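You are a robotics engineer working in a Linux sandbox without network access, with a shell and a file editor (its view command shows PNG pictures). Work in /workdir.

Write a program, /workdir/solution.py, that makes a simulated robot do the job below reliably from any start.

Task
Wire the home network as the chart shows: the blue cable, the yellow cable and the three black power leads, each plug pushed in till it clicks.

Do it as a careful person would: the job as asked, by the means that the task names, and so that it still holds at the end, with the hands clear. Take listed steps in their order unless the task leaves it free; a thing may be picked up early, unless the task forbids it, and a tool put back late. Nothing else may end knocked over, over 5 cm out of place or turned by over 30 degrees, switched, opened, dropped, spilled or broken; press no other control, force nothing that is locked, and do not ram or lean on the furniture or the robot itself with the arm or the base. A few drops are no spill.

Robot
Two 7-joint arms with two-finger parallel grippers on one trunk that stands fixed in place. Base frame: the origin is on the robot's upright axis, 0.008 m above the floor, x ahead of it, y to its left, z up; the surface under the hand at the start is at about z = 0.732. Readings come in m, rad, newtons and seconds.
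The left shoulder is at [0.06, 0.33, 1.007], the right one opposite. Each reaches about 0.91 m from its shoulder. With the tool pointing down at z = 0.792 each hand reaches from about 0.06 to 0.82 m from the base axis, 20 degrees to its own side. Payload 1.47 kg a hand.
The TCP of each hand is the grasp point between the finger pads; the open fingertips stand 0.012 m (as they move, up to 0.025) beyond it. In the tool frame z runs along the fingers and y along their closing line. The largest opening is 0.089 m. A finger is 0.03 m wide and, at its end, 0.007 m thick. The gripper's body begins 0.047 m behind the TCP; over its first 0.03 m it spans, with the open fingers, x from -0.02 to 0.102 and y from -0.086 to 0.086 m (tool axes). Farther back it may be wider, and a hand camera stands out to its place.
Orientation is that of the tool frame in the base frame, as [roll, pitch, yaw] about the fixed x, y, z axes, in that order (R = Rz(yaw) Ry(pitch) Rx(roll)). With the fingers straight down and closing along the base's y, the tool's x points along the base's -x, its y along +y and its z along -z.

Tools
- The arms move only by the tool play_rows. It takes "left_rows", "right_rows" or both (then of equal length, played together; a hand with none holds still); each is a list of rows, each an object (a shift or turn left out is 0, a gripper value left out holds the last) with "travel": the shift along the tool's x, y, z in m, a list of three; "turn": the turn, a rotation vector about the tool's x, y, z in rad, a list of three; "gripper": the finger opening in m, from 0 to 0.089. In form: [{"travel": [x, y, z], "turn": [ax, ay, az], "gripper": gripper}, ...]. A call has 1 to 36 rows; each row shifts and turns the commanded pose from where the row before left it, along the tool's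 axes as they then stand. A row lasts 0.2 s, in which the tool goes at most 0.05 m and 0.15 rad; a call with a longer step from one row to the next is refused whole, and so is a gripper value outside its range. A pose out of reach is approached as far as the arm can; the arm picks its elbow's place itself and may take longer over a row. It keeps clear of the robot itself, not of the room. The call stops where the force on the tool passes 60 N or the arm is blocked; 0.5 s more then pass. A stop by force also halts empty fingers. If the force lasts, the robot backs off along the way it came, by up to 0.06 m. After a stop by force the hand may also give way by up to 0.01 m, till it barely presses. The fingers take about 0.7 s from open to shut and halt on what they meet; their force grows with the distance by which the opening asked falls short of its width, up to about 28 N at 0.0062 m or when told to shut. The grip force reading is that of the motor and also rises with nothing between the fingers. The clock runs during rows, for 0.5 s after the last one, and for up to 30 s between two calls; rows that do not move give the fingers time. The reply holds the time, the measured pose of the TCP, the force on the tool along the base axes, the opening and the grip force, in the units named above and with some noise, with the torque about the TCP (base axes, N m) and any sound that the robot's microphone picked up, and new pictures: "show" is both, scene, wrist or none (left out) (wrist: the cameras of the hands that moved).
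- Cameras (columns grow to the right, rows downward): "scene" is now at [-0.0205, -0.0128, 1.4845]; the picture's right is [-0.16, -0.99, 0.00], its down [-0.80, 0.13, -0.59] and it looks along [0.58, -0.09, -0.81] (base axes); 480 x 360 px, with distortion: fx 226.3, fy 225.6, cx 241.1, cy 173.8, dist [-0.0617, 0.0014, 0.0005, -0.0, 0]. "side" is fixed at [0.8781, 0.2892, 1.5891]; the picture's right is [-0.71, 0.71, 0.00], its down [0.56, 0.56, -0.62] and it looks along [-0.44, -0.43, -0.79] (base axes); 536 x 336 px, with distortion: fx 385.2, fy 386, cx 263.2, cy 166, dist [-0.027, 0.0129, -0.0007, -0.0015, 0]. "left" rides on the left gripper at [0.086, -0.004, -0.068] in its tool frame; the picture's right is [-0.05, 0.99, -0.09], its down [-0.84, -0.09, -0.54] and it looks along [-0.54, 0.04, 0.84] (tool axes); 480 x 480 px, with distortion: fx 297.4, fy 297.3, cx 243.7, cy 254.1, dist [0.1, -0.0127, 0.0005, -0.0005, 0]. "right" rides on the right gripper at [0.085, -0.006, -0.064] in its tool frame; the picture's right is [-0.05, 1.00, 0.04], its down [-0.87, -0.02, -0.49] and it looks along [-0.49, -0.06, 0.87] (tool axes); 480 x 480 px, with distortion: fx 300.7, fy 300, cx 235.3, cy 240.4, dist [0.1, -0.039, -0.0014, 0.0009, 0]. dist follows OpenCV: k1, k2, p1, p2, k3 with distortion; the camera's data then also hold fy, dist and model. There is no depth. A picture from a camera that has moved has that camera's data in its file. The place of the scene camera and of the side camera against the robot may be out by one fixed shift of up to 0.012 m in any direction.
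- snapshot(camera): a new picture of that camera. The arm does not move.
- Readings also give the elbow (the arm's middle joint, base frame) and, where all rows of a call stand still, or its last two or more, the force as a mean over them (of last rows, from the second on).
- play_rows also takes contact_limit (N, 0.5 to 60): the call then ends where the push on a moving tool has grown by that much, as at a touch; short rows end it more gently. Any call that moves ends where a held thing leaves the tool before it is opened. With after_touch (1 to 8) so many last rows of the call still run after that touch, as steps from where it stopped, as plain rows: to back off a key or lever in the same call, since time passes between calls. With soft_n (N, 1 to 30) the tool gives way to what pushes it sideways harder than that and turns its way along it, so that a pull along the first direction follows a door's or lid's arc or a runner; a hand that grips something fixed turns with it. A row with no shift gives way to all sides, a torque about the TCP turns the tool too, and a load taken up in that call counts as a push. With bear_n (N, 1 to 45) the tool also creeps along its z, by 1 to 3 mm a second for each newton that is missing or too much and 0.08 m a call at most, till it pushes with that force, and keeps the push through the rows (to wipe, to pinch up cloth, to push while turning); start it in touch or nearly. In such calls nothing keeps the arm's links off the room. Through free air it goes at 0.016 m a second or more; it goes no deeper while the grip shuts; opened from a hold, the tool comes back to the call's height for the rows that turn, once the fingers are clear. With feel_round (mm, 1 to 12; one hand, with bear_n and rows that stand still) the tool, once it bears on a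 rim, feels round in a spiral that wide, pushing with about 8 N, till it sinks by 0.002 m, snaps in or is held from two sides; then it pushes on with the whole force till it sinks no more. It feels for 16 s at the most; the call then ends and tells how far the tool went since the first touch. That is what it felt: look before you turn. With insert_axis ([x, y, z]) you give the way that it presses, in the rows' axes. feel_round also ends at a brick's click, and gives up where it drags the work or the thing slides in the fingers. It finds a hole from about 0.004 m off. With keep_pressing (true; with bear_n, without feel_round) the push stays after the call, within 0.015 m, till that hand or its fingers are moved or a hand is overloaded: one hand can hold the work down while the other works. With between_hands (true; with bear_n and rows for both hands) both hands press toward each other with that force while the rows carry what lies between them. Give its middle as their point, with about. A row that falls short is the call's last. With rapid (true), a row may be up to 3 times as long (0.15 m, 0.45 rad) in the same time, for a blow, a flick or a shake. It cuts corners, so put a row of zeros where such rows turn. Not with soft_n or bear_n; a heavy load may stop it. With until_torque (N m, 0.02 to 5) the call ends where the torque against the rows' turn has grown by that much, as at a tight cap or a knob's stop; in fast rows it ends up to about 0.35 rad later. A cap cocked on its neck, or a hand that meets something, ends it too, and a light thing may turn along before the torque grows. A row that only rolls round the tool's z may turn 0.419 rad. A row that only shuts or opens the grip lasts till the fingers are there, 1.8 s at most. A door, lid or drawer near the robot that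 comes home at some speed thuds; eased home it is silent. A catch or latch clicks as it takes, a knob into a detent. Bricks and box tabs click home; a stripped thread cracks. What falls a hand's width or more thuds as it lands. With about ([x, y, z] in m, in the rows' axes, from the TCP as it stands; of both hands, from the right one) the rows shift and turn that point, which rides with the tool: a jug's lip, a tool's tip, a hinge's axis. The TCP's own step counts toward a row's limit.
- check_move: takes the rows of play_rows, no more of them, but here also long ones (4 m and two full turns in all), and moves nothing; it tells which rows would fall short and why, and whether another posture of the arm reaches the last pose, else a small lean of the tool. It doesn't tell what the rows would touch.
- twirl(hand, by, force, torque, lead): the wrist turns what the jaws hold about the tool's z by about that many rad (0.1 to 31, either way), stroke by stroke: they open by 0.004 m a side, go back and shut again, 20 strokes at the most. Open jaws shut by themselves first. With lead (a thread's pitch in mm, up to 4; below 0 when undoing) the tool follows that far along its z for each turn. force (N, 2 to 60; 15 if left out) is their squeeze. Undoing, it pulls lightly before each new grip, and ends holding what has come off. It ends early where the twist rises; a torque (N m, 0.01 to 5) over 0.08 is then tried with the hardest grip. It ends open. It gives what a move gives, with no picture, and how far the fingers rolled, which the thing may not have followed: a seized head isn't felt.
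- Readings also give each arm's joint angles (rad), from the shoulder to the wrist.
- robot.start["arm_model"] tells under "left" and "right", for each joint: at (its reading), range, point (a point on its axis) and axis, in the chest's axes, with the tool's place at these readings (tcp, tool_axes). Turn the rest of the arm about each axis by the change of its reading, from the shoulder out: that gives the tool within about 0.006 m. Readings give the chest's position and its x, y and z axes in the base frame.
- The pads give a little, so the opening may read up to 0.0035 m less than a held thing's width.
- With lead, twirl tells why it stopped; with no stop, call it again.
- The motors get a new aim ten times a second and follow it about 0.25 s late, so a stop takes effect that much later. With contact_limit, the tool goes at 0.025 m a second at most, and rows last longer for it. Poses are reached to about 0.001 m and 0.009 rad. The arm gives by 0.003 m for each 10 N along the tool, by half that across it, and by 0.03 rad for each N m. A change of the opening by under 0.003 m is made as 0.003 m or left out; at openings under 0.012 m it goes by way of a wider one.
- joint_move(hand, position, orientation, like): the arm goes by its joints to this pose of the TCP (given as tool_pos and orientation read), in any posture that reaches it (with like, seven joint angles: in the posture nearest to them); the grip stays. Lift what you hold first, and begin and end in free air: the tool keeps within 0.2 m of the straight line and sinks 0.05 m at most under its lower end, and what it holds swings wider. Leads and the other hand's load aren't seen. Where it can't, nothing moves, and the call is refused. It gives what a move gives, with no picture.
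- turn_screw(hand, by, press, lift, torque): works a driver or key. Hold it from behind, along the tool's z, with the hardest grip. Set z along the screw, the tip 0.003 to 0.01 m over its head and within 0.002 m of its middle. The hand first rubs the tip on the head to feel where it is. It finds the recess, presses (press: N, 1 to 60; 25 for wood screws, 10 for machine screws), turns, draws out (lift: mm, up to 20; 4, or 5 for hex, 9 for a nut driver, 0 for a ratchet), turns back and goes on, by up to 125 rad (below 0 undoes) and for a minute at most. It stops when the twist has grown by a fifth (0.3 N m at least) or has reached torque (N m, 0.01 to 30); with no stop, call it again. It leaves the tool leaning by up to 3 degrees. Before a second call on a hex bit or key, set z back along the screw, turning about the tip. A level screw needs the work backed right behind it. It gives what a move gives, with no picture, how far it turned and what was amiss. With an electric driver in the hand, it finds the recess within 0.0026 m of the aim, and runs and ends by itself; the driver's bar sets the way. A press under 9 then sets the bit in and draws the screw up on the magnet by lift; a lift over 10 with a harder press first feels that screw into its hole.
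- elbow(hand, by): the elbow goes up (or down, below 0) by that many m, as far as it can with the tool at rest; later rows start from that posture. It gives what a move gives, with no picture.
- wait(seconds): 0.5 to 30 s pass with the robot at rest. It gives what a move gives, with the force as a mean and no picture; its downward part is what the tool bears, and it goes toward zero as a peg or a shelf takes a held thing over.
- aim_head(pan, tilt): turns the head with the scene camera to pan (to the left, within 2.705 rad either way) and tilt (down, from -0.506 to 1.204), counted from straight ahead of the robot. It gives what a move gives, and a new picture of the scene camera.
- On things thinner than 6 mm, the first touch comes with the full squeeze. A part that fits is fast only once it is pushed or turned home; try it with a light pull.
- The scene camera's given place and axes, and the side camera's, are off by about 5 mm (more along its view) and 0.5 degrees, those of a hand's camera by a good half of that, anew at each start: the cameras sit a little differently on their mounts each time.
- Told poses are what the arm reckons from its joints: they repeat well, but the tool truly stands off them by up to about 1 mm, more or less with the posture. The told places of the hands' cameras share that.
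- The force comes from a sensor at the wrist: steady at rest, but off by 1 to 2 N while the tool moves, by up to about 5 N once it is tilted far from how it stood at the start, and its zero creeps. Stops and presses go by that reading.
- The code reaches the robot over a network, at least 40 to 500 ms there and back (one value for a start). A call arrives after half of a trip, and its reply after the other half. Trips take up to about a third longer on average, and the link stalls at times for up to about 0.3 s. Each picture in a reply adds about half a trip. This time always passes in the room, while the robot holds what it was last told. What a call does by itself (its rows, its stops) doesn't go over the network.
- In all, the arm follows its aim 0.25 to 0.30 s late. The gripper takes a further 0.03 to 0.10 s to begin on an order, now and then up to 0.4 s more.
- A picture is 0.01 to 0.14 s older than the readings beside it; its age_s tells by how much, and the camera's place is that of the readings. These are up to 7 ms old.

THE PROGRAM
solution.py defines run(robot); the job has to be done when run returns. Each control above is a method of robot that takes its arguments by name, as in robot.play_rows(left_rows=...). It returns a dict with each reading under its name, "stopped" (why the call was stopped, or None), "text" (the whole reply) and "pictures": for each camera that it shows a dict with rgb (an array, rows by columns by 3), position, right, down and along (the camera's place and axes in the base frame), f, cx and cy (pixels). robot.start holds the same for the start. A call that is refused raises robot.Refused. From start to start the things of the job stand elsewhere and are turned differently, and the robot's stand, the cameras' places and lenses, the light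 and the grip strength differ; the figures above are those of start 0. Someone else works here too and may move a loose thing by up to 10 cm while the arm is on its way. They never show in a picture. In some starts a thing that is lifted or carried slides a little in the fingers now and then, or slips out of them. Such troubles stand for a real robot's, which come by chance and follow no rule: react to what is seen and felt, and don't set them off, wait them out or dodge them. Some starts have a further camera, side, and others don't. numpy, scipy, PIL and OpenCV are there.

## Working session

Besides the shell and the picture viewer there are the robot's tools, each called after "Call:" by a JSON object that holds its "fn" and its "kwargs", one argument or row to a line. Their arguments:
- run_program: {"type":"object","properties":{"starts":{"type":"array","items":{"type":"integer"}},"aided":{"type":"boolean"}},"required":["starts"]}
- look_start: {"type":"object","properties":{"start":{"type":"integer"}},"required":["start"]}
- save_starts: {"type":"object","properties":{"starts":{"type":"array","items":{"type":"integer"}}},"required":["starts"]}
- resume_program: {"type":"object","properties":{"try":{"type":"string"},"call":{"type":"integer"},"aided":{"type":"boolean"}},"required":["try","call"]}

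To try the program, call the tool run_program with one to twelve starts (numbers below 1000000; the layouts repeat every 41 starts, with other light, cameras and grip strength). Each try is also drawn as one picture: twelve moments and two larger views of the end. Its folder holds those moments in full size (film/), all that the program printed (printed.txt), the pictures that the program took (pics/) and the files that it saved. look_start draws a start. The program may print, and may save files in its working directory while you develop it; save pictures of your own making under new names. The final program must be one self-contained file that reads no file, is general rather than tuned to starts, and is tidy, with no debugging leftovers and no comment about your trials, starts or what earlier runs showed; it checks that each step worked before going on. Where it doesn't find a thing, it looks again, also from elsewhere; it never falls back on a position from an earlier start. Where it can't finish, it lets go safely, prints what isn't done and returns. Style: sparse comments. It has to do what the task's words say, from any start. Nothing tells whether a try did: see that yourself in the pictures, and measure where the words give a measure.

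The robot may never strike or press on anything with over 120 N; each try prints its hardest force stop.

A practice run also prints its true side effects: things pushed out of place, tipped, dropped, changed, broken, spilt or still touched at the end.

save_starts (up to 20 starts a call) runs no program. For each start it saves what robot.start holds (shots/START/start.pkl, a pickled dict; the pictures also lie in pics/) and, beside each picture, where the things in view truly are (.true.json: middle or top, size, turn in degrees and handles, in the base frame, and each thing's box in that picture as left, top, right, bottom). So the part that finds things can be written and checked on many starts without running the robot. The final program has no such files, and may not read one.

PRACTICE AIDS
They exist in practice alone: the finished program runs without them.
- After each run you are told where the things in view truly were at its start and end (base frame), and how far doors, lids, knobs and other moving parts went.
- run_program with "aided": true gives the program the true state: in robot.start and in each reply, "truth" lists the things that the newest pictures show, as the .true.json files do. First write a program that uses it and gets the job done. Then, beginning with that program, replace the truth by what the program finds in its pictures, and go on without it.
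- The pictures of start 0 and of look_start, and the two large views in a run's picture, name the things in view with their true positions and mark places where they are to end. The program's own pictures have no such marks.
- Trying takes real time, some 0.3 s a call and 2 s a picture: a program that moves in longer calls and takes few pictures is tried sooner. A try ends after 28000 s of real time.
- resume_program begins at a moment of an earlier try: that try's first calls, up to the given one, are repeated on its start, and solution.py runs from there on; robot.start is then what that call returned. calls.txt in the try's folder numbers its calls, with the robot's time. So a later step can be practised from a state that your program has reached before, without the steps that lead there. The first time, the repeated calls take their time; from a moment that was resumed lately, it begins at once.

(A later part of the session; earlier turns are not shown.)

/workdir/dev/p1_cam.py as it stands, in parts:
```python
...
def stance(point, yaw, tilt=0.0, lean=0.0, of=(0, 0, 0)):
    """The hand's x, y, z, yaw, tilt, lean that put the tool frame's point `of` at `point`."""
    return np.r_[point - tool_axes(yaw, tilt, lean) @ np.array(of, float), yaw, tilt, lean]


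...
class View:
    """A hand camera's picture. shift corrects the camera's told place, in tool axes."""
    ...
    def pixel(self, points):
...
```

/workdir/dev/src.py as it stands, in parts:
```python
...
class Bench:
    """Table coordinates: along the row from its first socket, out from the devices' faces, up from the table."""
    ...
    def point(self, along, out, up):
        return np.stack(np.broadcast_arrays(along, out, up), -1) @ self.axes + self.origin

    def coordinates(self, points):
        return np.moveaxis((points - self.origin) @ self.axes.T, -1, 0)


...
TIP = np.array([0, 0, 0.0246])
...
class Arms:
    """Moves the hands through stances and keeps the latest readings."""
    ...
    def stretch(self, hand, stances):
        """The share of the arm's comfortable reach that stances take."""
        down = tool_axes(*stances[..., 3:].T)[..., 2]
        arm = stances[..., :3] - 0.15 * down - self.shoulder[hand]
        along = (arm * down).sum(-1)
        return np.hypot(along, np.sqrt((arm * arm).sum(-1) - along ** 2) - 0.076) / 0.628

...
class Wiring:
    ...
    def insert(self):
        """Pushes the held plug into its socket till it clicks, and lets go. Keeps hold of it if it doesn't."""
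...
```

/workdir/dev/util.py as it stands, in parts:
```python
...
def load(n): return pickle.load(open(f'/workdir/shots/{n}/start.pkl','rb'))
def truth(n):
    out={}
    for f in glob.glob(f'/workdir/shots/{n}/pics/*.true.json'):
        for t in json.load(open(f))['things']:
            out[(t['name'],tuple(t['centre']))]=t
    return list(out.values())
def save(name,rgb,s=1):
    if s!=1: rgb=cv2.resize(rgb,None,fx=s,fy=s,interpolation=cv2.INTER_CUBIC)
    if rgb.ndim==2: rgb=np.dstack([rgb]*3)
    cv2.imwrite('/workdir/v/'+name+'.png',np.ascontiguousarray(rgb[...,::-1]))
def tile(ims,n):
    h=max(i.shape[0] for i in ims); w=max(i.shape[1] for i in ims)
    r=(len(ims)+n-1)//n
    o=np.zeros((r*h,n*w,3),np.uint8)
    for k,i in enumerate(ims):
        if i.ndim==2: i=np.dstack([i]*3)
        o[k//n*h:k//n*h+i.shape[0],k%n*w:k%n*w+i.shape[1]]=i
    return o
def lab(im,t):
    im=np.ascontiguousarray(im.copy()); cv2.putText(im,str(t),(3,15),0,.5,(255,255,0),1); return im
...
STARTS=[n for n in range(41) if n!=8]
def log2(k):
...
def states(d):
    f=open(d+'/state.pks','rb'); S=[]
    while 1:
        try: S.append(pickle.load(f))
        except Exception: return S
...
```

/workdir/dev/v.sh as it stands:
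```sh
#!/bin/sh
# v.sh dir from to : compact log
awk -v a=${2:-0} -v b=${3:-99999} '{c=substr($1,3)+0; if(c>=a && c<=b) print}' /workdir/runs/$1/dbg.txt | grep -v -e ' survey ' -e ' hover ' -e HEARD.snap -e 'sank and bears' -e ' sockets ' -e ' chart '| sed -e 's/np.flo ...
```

View /workdir/v/a.png

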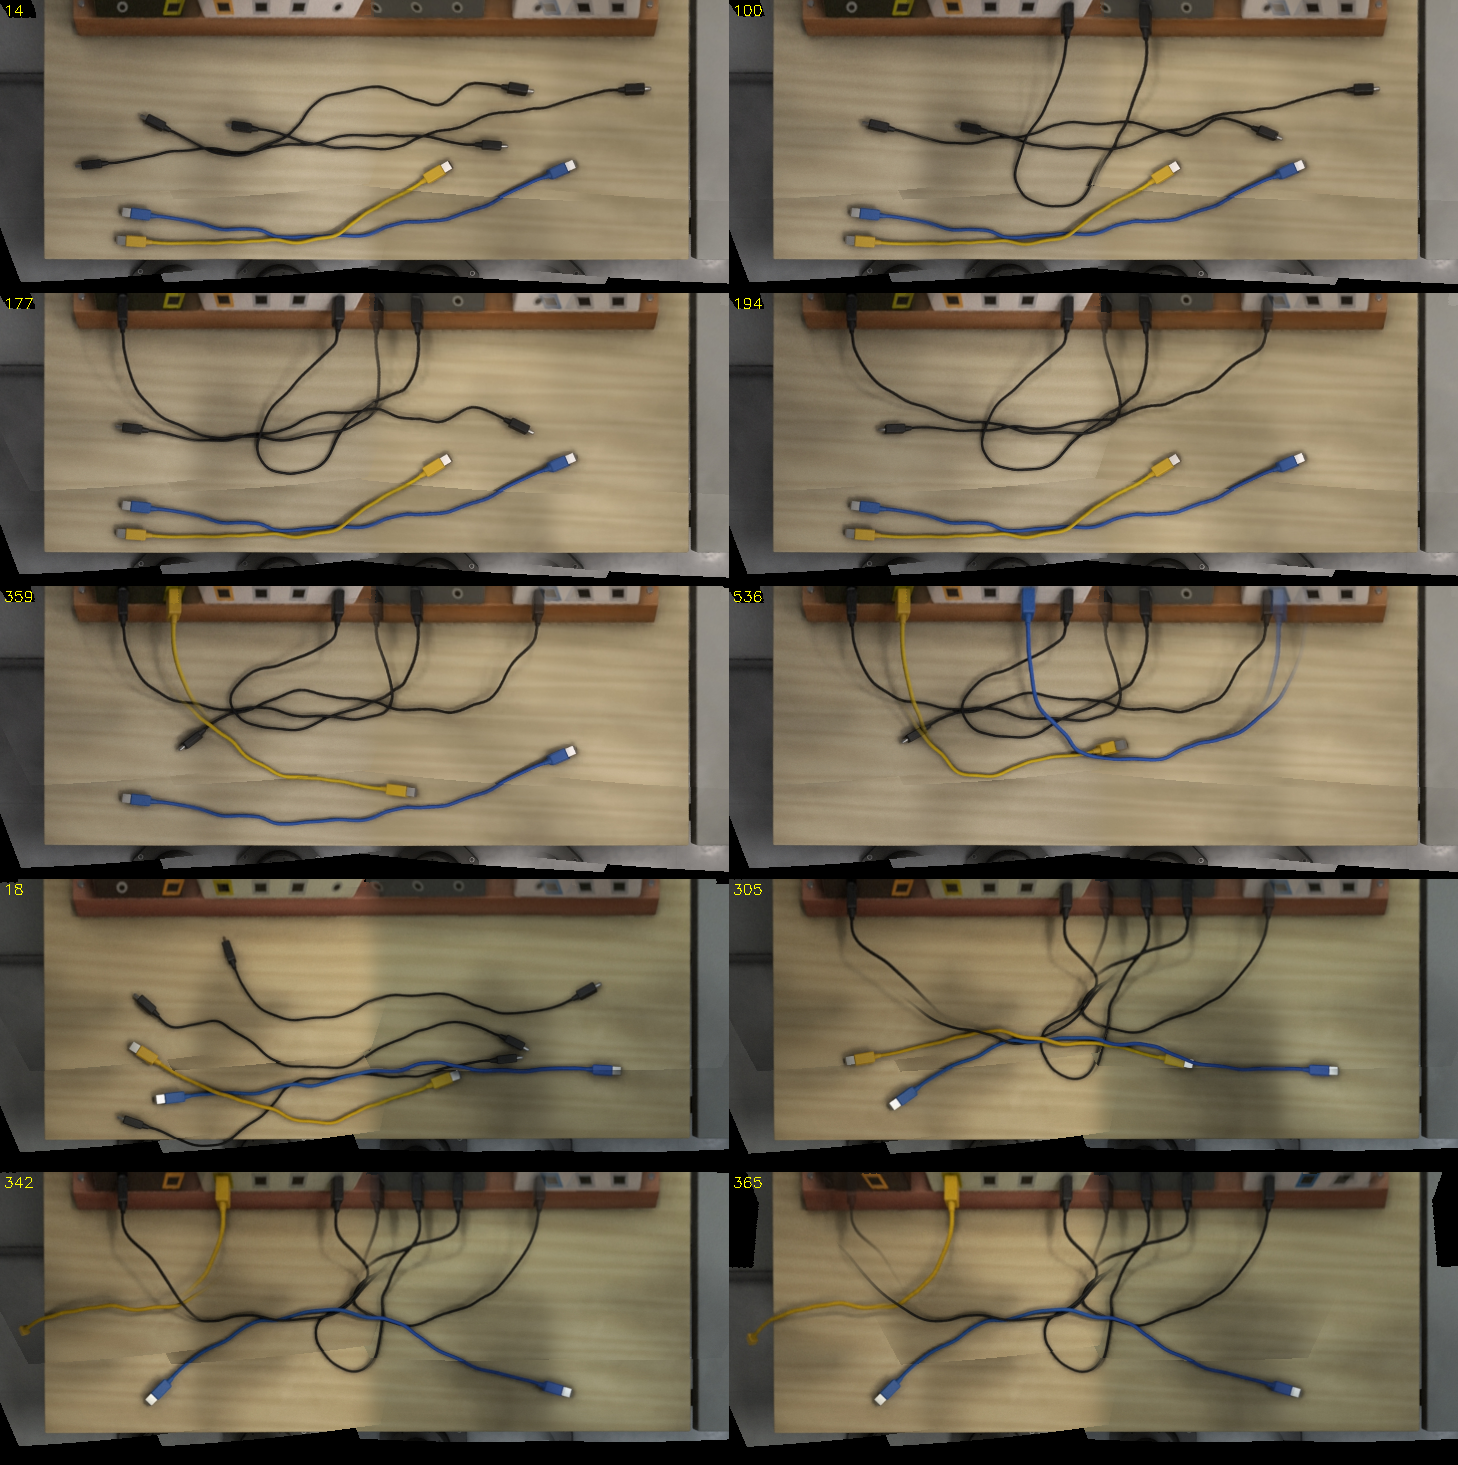

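```bash
cd /workdir/dev && python3 - <<'E'
from util import *
s=load(0); m=s['arm_model']['left']
for k,v in m.items(): print(k,np.round(v,3).tolist())
print(np.round(s['arm_model']['right']['range'],2).tolist(), np.round(s['arm_model']['right']['axis'][:2],2).tolist())
R=pickle.load(open('rows.pkl','rb'))
print(type(R)); 
for n in STARTS:
    r=R[n]; r=r[0] if isinstance(r,tuple) else r
    al=np.array([np.sin(r[3]),-np.cos(r[3])])
    p=lambda s:r[:2]+al*s
    print(n,np.round(r[[0,1,3]],2),'L8 %.2f L5 %.2f R6 %.2f R2 %.2f R10 %.2f L0 %.2f'%(np.linalg.norm(p(.479)-[.06,.33]),np.linalg.norm(p(.287)-[.06,.33]),np.linalg.norm(p(.383)-[.06,-.33]),np.linalg.norm(p(.154)-[.06,-.33]),np.linalg.norm(p(.62)-[.06,-.33]),np.linalg.norm(p(0)-[.06,.33])))
E
cat ../runs/011_start*/dbg.txt | grep SHORT | sed -e 's/.*SHORT //' -e 's/hand out of reach, approached as far as the arm can: row [0-9]* (row [0-9]*://' -e 's/short by.*//' | sort | uniq -c
```

```text
at [0.415, 0.04, 0.204, 1.854, -0.009, 1.248, -2.521]
range [[-3.054, 3.054], [-2.025, 2.059], [-3.054, 3.054], [-0.052, 3.159], [-3.054, 3.054], [-1.658, 3.107], [-3.054, 3.054]]
point [[0.06, 0.33, 0.0], [0.06, 0.33, 0.0], [0.071, 0.325, 0.293], [0.113, 0.295, 0.291], [0.398, 0.092, 0.256], [0.398, 0.092, 0.256], [0.46, 0.048, 0.159]]
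axis [[0.0, 0.0, -1.0], [0.403, 0.915, 0.0], [-0.036, 0.016, -0.999], [0.58, 0.815, -0.008], [-0.772, 0.552, 0.316], [0.582, 0.813, 0.0], [-0.001, -0.0, 1.0]]
      6 left  joint 1, 3, 7 at its end (1 is at the shoulder); 
      2 left  joint 3, 7 at its end (1 is at the shoulder); 
      2 left  the arm can't take that pose from this posture; 
    125 right  joint 1 at its end (1 is at the shoulder); Traceback (most recent call last):
  File "<stdin>", line 3, in <module>
    return _wrapfunc(a, 'round', decimals=decimals, out=out)
    return _wrapit(obj, method, *args, **kwds)
    result = getattr(arr, method)(*args, **kwds)
numpy._core._exceptions._UFuncOutputCastingError: Cannot cast ufunc 'multiply' output from dtype('float64') to dtype('bool') with casting rule 'same_kind'
```

```bash
cd /workdir/dev && python3 - <<'E'
from util import *
s=load(0); m=s['arm_model']['left']
print({k:v for k,v in m.items() if k not in('at','range','point','axis')})
print(np.round(s['arm_model']['right']['range'],2).tolist(), np.round(s['arm_model']['right']['axis'][:2],2).tolist())
R=pickle.load(open('rows.pkl','rb'))
o=[]
for n in STARTS:
    r=R[n]; r=r[0] if isinstance(r,tuple) else r
    al=np.array([np.sin(r[3]),-np.cos(r[3])])
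    p=lambda s:r[:2]+al*s
    o.append([n,*r[[0,1,3]],*[np.linalg.norm(p(s)-[.06,.33*y]) for s,y in ((.479,1),(.287,1),(.383,-1),(.154,-1),(.62,-1),(0,1))]])
o=np.array(o)
for j,nm in enumerate('x y yaw L8 L5 R6 R2 R10 L0'.split()): print(nm,np.percentile(o[:,j+1],[0,10,25,50,75,90,100]).round(2), 'max at',o[np.argsort(-o[:,j+1])[:4],0])
L=log2('/workdir/runs/011_start0')
for i in (158,160,161,162,165,225,226,230): print(i,L[i][2]['right_joint angles'],L[i][2]['right_tool_pos'],L[i][2]['right_elbow'])
E
```

```text
{'slides': [False, False, False, False, False, False, False], 'tcp': [0.46, 0.048, 0.0091], 'tool_axes': [[-1.0, 0.001, -0.0007], [0.001, 1.0, 0.0001], [0.0007, 0.0001, -1.0]]}
[[-3.05, 3.05], [-2.02, 2.06], [-3.05, 3.05], [-0.05, 3.16], [-3.05, 3.05], [-1.66, 3.11], [-3.05, 3.05]] [[0.0, 0.0, 1.0], [-0.98, 0.21, 0.0]]Traceback (most recent call last):
  File "<stdin>", line 9, in <module>
KeyError: 3
```

```bash
cd /workdir/dev && python3 - <<'E'
from util import *
R=pickle.load(open('rows.pkl','rb')); print(len(R),list(R)[:50], R[0])
o=[]
for n in R:
    r=R[n]; r=r[0] if isinstance(r,tuple) else r
    al=np.array([np.sin(r[3]),-np.cos(r[3])])
    p=lambda s:r[:2]+al*s
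    o.append([n,*r[[0,1,3]],*[np.linalg.norm(p(s)-[.06,.33*y]) for s,y in ((.479,1),(.287,1),(.383,-1),(.154,-1),(.62,-1),(0,1))]])
o=np.array(o)
for j,nm in enumerate('x y yaw L8 L5 R6 R2 R10 L0'.split()): print(nm,np.percentile(o[:,j+1],[0,10,25,50,75,90,100]).round(2), 'max at',o[np.argsort(-o[:,j+1])[:4],0])
L=log2('/workdir/runs/011_start0')
for i in (158,160,161,162,165,225,226,230): print(i,L[i][2]['right_joint angles'],L[i][2]['right_tool_pos'],L[i][2]['right_elbow'])
E
```

```text
40 [0, 1, 2, 3, 4, 5, 6, 7, 9, 10, 11, 12, 13, 14, 15, 16, 17, 18, 19, 20, 21, 22, 23, 24, 25, 26, 27, 28, 29, 30, 31, 32, 33, 34, 35, 36, 37, 38, 39, 40] ({'left': array([ 0.0041815 , -0.00075434, -0.00731627]), 'right': array([-0.00315358,  0.00132105,  0.0004095 ])}, array([ 0.64601798,  0.20109965,  0.7765    , -0.10125   ]))Traceback (most recent call last):
  File "<stdin>", line 6, in <module>
KeyError: 3
```

```bash
cd /workdir/dev && python3 - <<'E'
from util import *
R=pickle.load(open('rows.pkl','rb'))
o=[]
for n in R:
    r=R[n][1]
    al=np.array([np.sin(r[3]),-np.cos(r[3])])
    p=lambda s:r[:2]+al*s
    o.append([n,*r[[0,1,3]],*[np.linalg.norm(p(s)-[.06,.33*y]) for s,y in ((.479,1),(.287,1),(.383,-1),(.154,-1),(.62,-1),(0,1))]])
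o=np.array(o)
for j,nm in enumerate('x y yaw L8 L5 R6 R2 R10 L0'.split()): print(nm,np.percentile(o[:,j+1],[0,10,25,50,75,90,100]).round(2), 'max at',o[np.argsort(-o[:,j+1])[:4],0])
L=log2('/workdir/runs/011_start0')
for i in (158,160,161,162,165,225,226,230): print(i,L[i][2]['right_joint angles'],L[i][2]['right_tool_pos'],L[i][2]['right_elbow'])
E
```

```text
x [0.5  0.52 0.54 0.58 0.64 0.68 0.71] max at [17. 26. 11. 10.]
y [0.19 0.23 0.25 0.29 0.32 0.39 0.43] max at [27. 35.  9. 31.]
yaw [-0.11 -0.1  -0.08  0.01  0.08  0.11  0.13] max at [34. 12.  5.  7.]
L8 [0.63 0.66 0.71 0.74 0.77 0.81 0.83] max at [10. 39. 36.  0.]
L5 [0.52 0.55 0.59 0.62 0.66 0.7  0.72] max at [10. 39. 17. 36.]
R6 [0.48 0.51 0.55 0.58 0.63 0.66 0.68] max at [36. 10. 39. 17.]
R2 [0.6  0.63 0.68 0.71 0.76 0.78 0.8 ] max at [35. 11. 26. 17.]
R10 [0.45 0.46 0.5  0.53 0.57 0.6  0.65] max at [36. 10. 39. 30.]
L0 [0.45 0.47 0.49 0.52 0.58 0.62 0.66] max at [17. 26. 11. 10.]
158 [1.051, -0.634, -1.279, 2.313, -0.689, 1.084, -2.873] [0.4518, -0.4776, 0.9209] [0.024, -0.4953, 1.2519]
160 [2.922, -0.684, -2.15, 1.747, -0.602, 1.094, -2.063] [0.524, -0.017, 0.8588] [0.2723, -0.3328, 1.2162]
161 [3.061, -1.297, -1.63, 1.349, -1.246, 1.581, -1.778] [0.5336, 0.0773, 0.8586] [0.3462, -0.3, 1.0831]
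162 [3.061, -1.293, -1.634, 1.351, -1.246, 1.58, -1.778] [0.5335, 0.0771, 0.8591] [0.3459, -0.3, 1.084]
165 [3.061, -1.321, -1.607, 1.319, -1.262, 1.607, -1.792] [0.5407, 0.0724, 0.8587] [0.3481, -0.3001, 1.077]
225 [3.065, -1.337, -1.571, 1.408, -1.288, 1.62, -1.696] [0.5052, 0.0893, 0.8583] [0.3479, -0.299, 1.0747]
226 [3.06, -1.337, -1.569, 1.415, -1.288, 1.618, -1.696] [0.5051, 0.0885, 0.8584] [0.3482, -0.301, 1.0749]
230 [3.063, -1.337, -1.573, 1.401, -1.288, 1.62, -1.707] [0.509, 0.0879, 0.8585] [0.3479, -0.3001, 1.075]
```

```bash
cd /workdir/dev && cat > crop.py <<'E'
# crop.py run  c:s,d[,half] ... : crops round a bench point from the pictures of these calls
import sys; from util import *; from src import *
d='/workdir/runs/'+sys.argv[1]; L=log2(d); S=states(d); b=Bench(S[0][1],S[0][2]); shift=S[0][5]; ims=[]
for a in sys.argv[2:]:
    cs,p=a.split(':'); p=list(map(float,p.split(','))); r=int(p[2]) if len(p)>2 else 60
    c0,c1=(list(map(int,cs.split('-')))*2)[:2]
    for c in range(c0,c1+1):
        for h in L[c][2]['pictures']:
            v=View(L[c][2],h,shift[h]); u=v.pixel(b.point(p[0]/1000,p[1]/1000,0.006))
            if (u>-20).all() and (u<500).all():
                im=cv2.getRectSubPix(v.rgb,(2*r,2*r),tuple(map(float,u))); im=np.clip(im*170/np.percentile(im,80),0,255).astype(np.uint8)
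                ims.append(lab(cv2.resize(im,(300,300),interpolation=cv2.INTER_CUBIC),'%d %s'%(c,h[0])))
save('a',tile(ims,min(4,len(ims))))
E
python3 crop.py 011_start0 284-287:361,200,45 307-310:143,68,45 394-397:133,282,45; python3 - <<'E'
import sys; sys.path.insert(0,'/workdir/dev')
from util import *
L=log2('/workdir/runs/011_start0')
for i in (172,173,174): r=L[i][2]; print(i,[r['left_'+k] for k in('tool_pos','orientation','contact_force','joint angles')],r['stopped'])
print([l for l in L[173][2]['text'].split('\n') if not l.startswith(('left_','right_'))])
E
```

```text
172 [[0.4979, -0.0283, 0.758], [3.138, 0.002, -2.11], [0.3, -0.3, 0.0], [1.353, 0.799, -0.773, 1.791, 0.719, 0.862, -1.874]] None
173 [[0.5466, -0.0748, 0.7669], [3.112, 0.094, -1.843], [2.1, 15.5, 1.9], [1.229, 1.021, -0.777, 1.346, 0.644, 1.114, -1.454]] stopped in row 12 (left hand): the arm was blocked; the commanded pose is now the measured one
174 [[0.5501, -0.0697, 0.7595], [3.115, 0.101, -1.836], [0.3, 5.3, 1.6], [1.218, 1.03, -0.768, 1.349, 0.637, 1.096, -1.452]] stopped in row 4 (left hand): the force on the tool changed by as much as was asked; the commanded pose now lies on the row's line, as far along as the tool got
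['t: 434.4', "left joints allow a turn about the tool's z of: [2.269, -4.712]", 'chest position: [-0.0003, 0.0001, 1.0072]', 'chest axes: [[1.0, -0.0004, 0.0001], [0.0004, 1.0, -0.0002], [-0.0001, 0.0002, 1.0]]', 'head pan, tilt: [-0.155, 0.939]', 'stops so far: 1', 'stopped in row 12 (left hand): the arm was blocked; the commanded pose is now the measured one']
```

View /workdir/v/a.png

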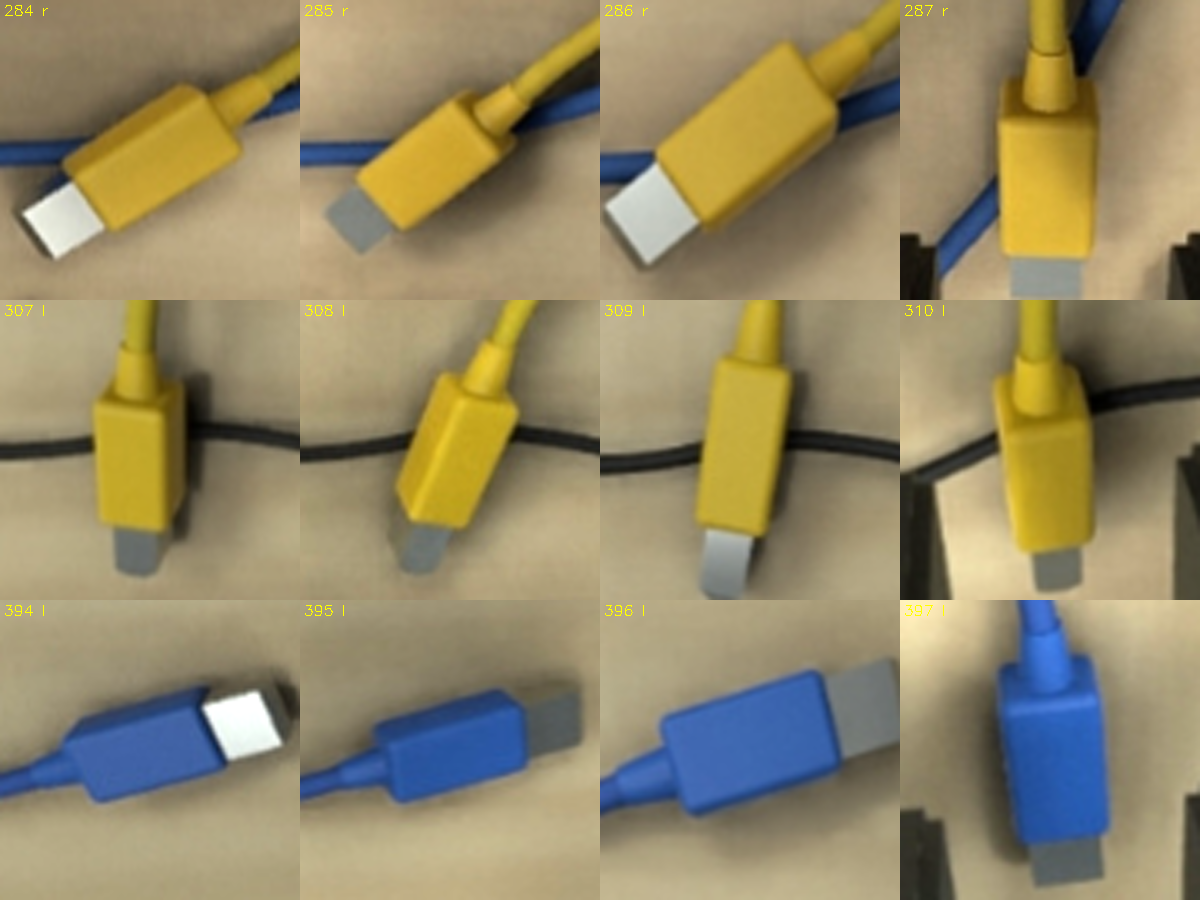

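```bash
cd /workdir/dev && python3 - <<'E'
from util import *; from src import *
R=pickle.load(open('rows.pkl','rb'))
for n in STARTS:
    b=Bench(R[n][1],R[n][1][2]-.0445); T=[t for t in truth(n) if 'plug' in t['name']]
    o='%2d'%n
    for c in('black','yellow','blue'):
        P=sorted([tuple(np.round(b.coordinates(np.array(t['centre']))[:2]*100).astype(int)) for t in T if c in t['name']])
        o+=' |'+' '.join('%d,%d'%p for p in P)
    print(o)
E
```

```text
 0 |-5,21 5,8 16,12 50,11 58,9 72,12 |3,24 46,16 |11,29 68,25
 1 |-1,13 5,7 16,5 49,18 59,5 69,20 |0,21 44,21 |9,-4 63,22
 2 |-4,18 4,12 17,13 52,16 55,8 72,8 |1,29 44,19 |2,25 61,19
 3 |-1,2 17,13 18,17 54,2 69,12 72,5 |11,28 55,22 |-6,22 53,28
 4 |1,29 3,13 15,5 54,21 55,18 65,11 |3,20 45,23 |7,26 67,22
 5 |-1,15 3,2 7,10 50,17 52,2 63,5 |9,21 53,21 |-2,26 59,25
 6 |0,7 6,3 7,19 56,8 59,19 60,4 |8,22 45,28 |-3,27 58,24
 7 |-3,27 5,5 19,3 53,22 61,14 65,8 |-3,21 41,17 |5,26 66,27
 9 |-6,2 6,8 16,15 48,6 60,1 63,6 |13,21 57,19 |1,17 61,26
10 |4,10 13,0 15,4 53,28 67,9 67,17 |2,22 45,16 |13,28 68,28
11 |1,2 11,7 11,15 48,15 59,12 68,17 |17,19 60,20 |-5,25 54,29
12 |-7,17 3,12 17,15 47,1 57,2 65,18 |12,20 53,27 |9,28 67,23
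13 |1,1 5,12 17,19 51,3 57,9 70,16 |13,22 57,17 |-5,22 55,27
14 |0,21 6,3 13,2 54,16 60,1 67,12 |-1,9 41,23 |2,23 63,22
15 |-5,1 7,12 19,6 50,12 62,12 73,10 |-1,26 38,23 |-2,8 54,19
16 |4,27 6,8 8,14 55,9 59,16 61,2 |3,15 46,21 |-4,21 54,20
17 |2,9 2,13 11,21 52,11 55,13 63,23 |-5,27 37,27 |-3,22 58,23
18 |-1,9 3,1 20,5 53,6 58,6 71,8 |15,16 55,19 |13,26 71,24
19 |-5,9 11,21 18,5 51,5 62,8 70,15 |-3,15 40,16 |13,26 73,29
20 |11,3 13,20 22,3 58,12 66,20 69,4 |-3,13 39,17 |-2,26 56,31
21 |5,10 6,18 16,15 59,5 61,16 71,3 |-5,20 40,14 |17,28 75,17
22 |3,5 4,2 13,16 52,13 54,4 69,20 |2,23 45,27 |0,16 60,22
23 |2,14 7,10 23,12 55,16 59,4 73,15 |0,20 43,16 |18,28 76,30
24 |-2,5 6,18 12,2 48,7 52,16 66,16 |2,11 45,13 |13,22 70,27
25 |0,12 5,3 13,13 49,8 59,0 62,15 |2,25 44,27 |3,16 52,20
26 |-3,21 7,14 15,1 48,18 60,20 71,2 |1,25 46,26 |14,31 72,17
27 |0,3 0,7 12,9 55,3 55,11 63,13 |-1,22 41,22 |15,26 75,29
28 |2,18 6,12 9,4 55,25 56,17 64,5 |2,23 45,19 |15,26 73,21
29 |0,19 7,-1 19,7 51,2 61,5 69,14 |7,23 52,24 |7,25 67,28
30 |5,14 13,18 14,3 59,1 65,14 69,20 |1,23 45,25 |-1,19 58,15
31 |2,3 2,15 10,20 51,9 52,1 61,15 |9,24 52,22 |11,27 71,22
32 |4,2 4,19 10,9 56,14 60,2 65,12 |-4,10 38,23 |-5,19 54,26
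33 |-1,14 8,18 9,6 52,15 60,4 61,16 |-6,23 38,21 |4,27 60,27
34 |-1,7 6,6 8,17 51,6 60,17 62,9 |0,12 43,13 |1,26 59,22
35 |3,21 8,7 23,7 53,20 59,13 70,17 |-5,9 39,17 |8,29 68,26
36 |-2,18 2,16 10,10 53,22 54,9 64,2 |-4,24 39,28 |14,28 71,22
37 |2,19 6,0 15,15 57,14 61,6 71,20 |1,3 41,22 |3,26 64,28
38 |0,13 11,18 18,7 48,6 64,18 70,4 |19,15 60,3 |-1,16 56,18
39 |5,4 5,12 11,19 56,10 58,1 67,12 |5,24 49,18 |-3,29 57,24
40 |-8,20 0,17 4,5 46,13 55,4 55,27 |2,26 42,28 |11,29 70,20
```

```bash
cd /workdir/dev && python3 - <<'E'
from util import *; from src import *
R=pickle.load(open('rows.pkl','rb'))
import collections
print(collections.Counter(t['name'] for n in STARTS for t in truth(n)))
save('a',tile([lab(load(n)['pictures']['scene']['rgb'][60:260,240:],n) for n in STARTS],8))
class A: shoulder={'left':np.array([.06,.33,1.007]),'right':np.array([.06,-.33,1.007])}
for n in STARTS:
    b=Bench(R[n][1],R[n][1][2]-.0445); T=[t for t in truth(n) if 'plug' in t['name'] and 'black' in t['name']]
    P=sorted([np.array(t['centre']) for t in T],key=lambda p:b.coordinates(p)[0])
    f=lambda h,p,y,t:Arms.stretch(A,h,stance(p,y,t,of=TIP))
    l8=f('left',b.point(.479,.025,.04),b.yaw,.12); r=f('right',P[2],b.yaw+1.57,.12)
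    if min(l8,r)>0.93: print(n,'L8 %.2f Rplug %.2f L5 %.2f'%(l8,r,f('left',b.point(.287,.025,.04),b.yaw,.12)))
E
```

```text
Counter({'black power plug': 240, 'black power lead': 120, 'blue network plug': 80, 'yellow network plug': 80, 'blue network cable': 40, 'yellow network cable': 40, 'wiring chart': 9})
7 L8 0.95 Rplug 0.96 L5 0.74
10 L8 1.15 Rplug 1.06 L5 0.96
11 L8 1.07 Rplug 1.00 L5 0.91
14 L8 1.04 Rplug 0.96 L5 0.84
15 L8 1.00 Rplug 0.94 L5 0.80
17 L8 1.12 Rplug 0.94 L5 0.96
20 L8 0.97 Rplug 0.95 L5 0.81
24 L8 1.08 Rplug 1.00 L5 0.90
26 L8 1.10 Rplug 1.10 L5 0.94
28 L8 0.99 Rplug 1.01 L5 0.81
30 L8 1.11 Rplug 1.05 L5 0.91
36 L8 1.14 Rplug 1.02 L5 0.94
40 L8 0.96 Rplug 1.03 L5 0.77
```

View /workdir/v/a.png

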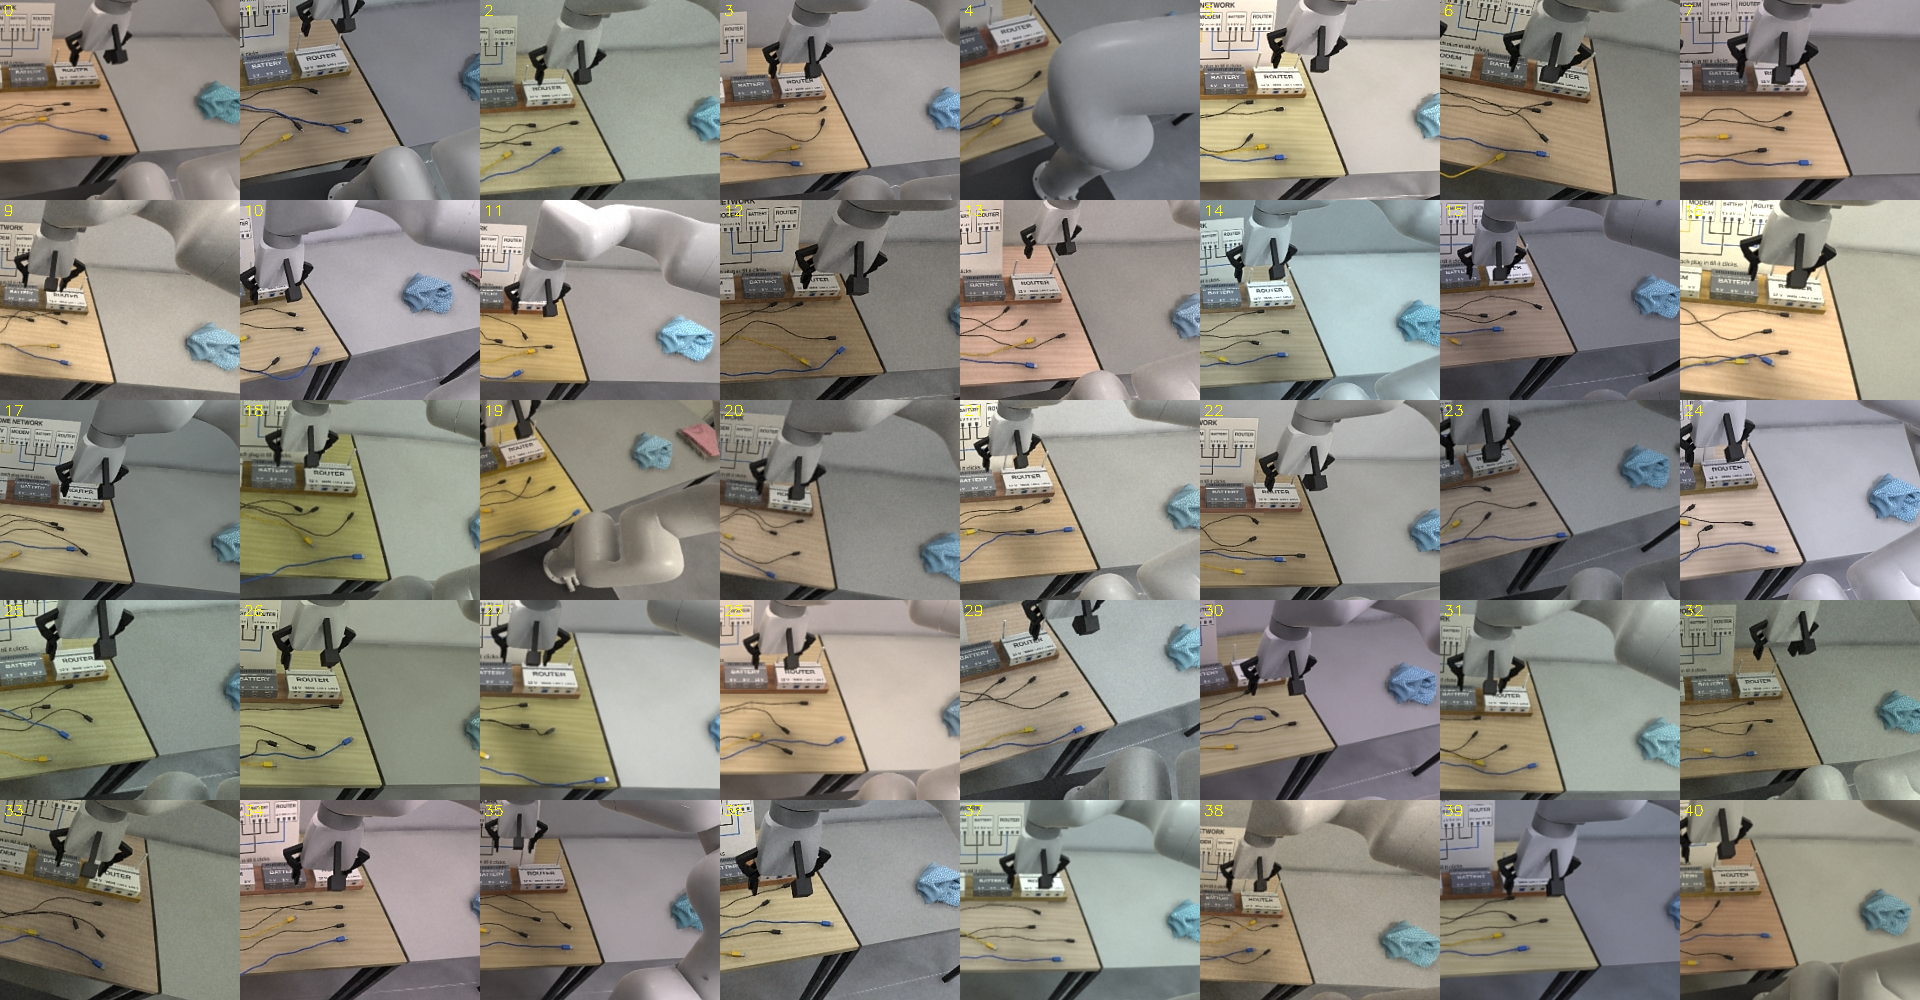

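```bash
cd /workdir && for n in 2 4 34 35; do echo == $n; dev/v.sh 011_start$n | grep -B3 PAIR | cut -c1-130 | grep -v -e '^--'; done; cd dev; python3 - <<'E'
from util import *
L=log2('/workdir/runs/011_start34')
ims=[lab(p['rgb'],i) for i in (69,71,73,75,143,145,147,149) for p in L[i][2]['pictures'].values()]
save('a',tile(ims[:2]+ims[-2:],4))
E
```

```text
== 2
[c49 t105] pick short 0.0015 width 0.0120 [-0.2, 0.6, 0.3]
[c53 t110] tug 0.559 [18.048 0. 0. ] [0.559 0.497 0.367] [(0.81), (0.75), (0.82)]
[c55 t111] tug 0.578 [39.086 0. 0. ] [0.558 0.518 0.388] [(0.81), (0.74), (0.81)]
[c55 t111] PAIR ['a0(554,156,33,-94 m0.79)', 'a4(-2,176,7,94 m0.81)']
[c112 t232] tug 0.127 [ 0. 14.111] [0.434 0.556] [(0.86), (0.85)]
[c114 t234] tug 0.107 [ 0. 33.247] [0.455 0.558] [(0.86), (0.8)]
[c116 t235] tug 0.087 [ 0.044 52.29 ] [0.474 0.558] [(0.86), (0.84)]
[c116 t235] PAIR ['a5(109,130,34,77 m0.76)', 'a2(664,83,7,-85 m0.84)']
== 4
[c59 t135] tug 0.606 [ 0. 13.358 -5.383] [0.583 0.541 0.487] [0.0, (0.74), (0.69)]
[c61 t137] tug 0.624 [ 0. 29.53 -7.341] [0.601 0.544 0.507] [0.0, (0.74), (0.73)]
[c63 t138] tug 0.643 [ 0. 47.074 -9.415] [0.62 0.545 0.528] [0.0, (0.74), (0.72)]
[c63 t138] PAIR ['a3(622,178,34,-115 m0.75)', 'a4(79,143,7,51 m0.74)']
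[c124 t257] tug 0.771 [0.945 0.066] [0.482 0.655] [(0.65), (0.64)]
[c126 t258] tug 0.791 [0.915 1.048] [0.5 0.673] [(0.65), (0.65)]
[c128 t260] tug 0.81 [0.887 1.049] [0.517 0.693] [(0.65), (0.65)]
[c128 t260] PAIR ['a5(787,195,34,-83 m0.72)', 'a1(314,-13,7,171 m0.65 ERR 28.9 -29.1 -37.2 171 t88)']
== 34
[c71 t158] tug 0.597 [ 0.734 15.348 28.115] [0.582 0.557 0.47 ] [(0.79), (0.82), (0.41)]
[c73 t159] tug 0.616 [-0.146 33.471 41.544] [0.601 0.558 0.475] [(0.78), (0.7), (0.46)]
[c75 t160] tug 0.635 [ 0.735 51.287 160.703] [0.621 0.56 0.375] [(0.78), (0.51), (0.43)]
[c75 t160] PAIR ['a0(611,81,36,-84 m0.72)', 'a5(245,159,7,-89 m0.43 ERR -160.5 -8.5 1.9 -178 t90)']
[c143 t309] pick short 0.0030 width 0.0121 [-0.5, -0.2, 3.2]
[c147 t313] tug 0.646 [ 0. -0.967] [0.636 0.547] [(0.81), (0.51)]
[c149 t314] tug 0.664 [ 0. 264.668] [0.654 0.366] [(0.82), (0.66)]
[c149 t314] PAIR ['a2(639,158,35,-83 m0.76)', 'a1(316,-12,7,165 m0.66 ERR -27.3 32.4 -35.1 -14 t93)']
== 35
[c84 t169] tug 0.614 [9.829 0.998 0. ] [0.548 0.51 0.401] [(0.91), (0.8), (0.77)]
[c86 t171] tug 0.633 [27.914 0.999 0. ] [0.55 0.53 0.421] [(0.92), (0.8), (0.77)]
[c88 t172] tug 0.653 [46.818 0.999 0. ] [0.55 0.549 0.44 ] [(0.91), (0.81), (0.76)]
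[c88 t172] PAIR ['a2(633,196,34,-119 m0.75)', 'a0(83,201,7,77 m0.91)']
[c129 t261] tug 0.655 [5.097 0.979] [0.546 0.43 ] [(0.88), (0.73)]
[c131 t262] tug 0.674 [25.153 0. ] [0.545 0.451] [(0.88), (0.73)]
[c133 t264] tug 0.694 [40.974 0.971] [0.549 0.469] [(0.87), (0.73)]
[c133 t264] PAIR ['a1(672,128,33,-112 m0.71)', 'a3(124,156,7,115 m0.87)']
```

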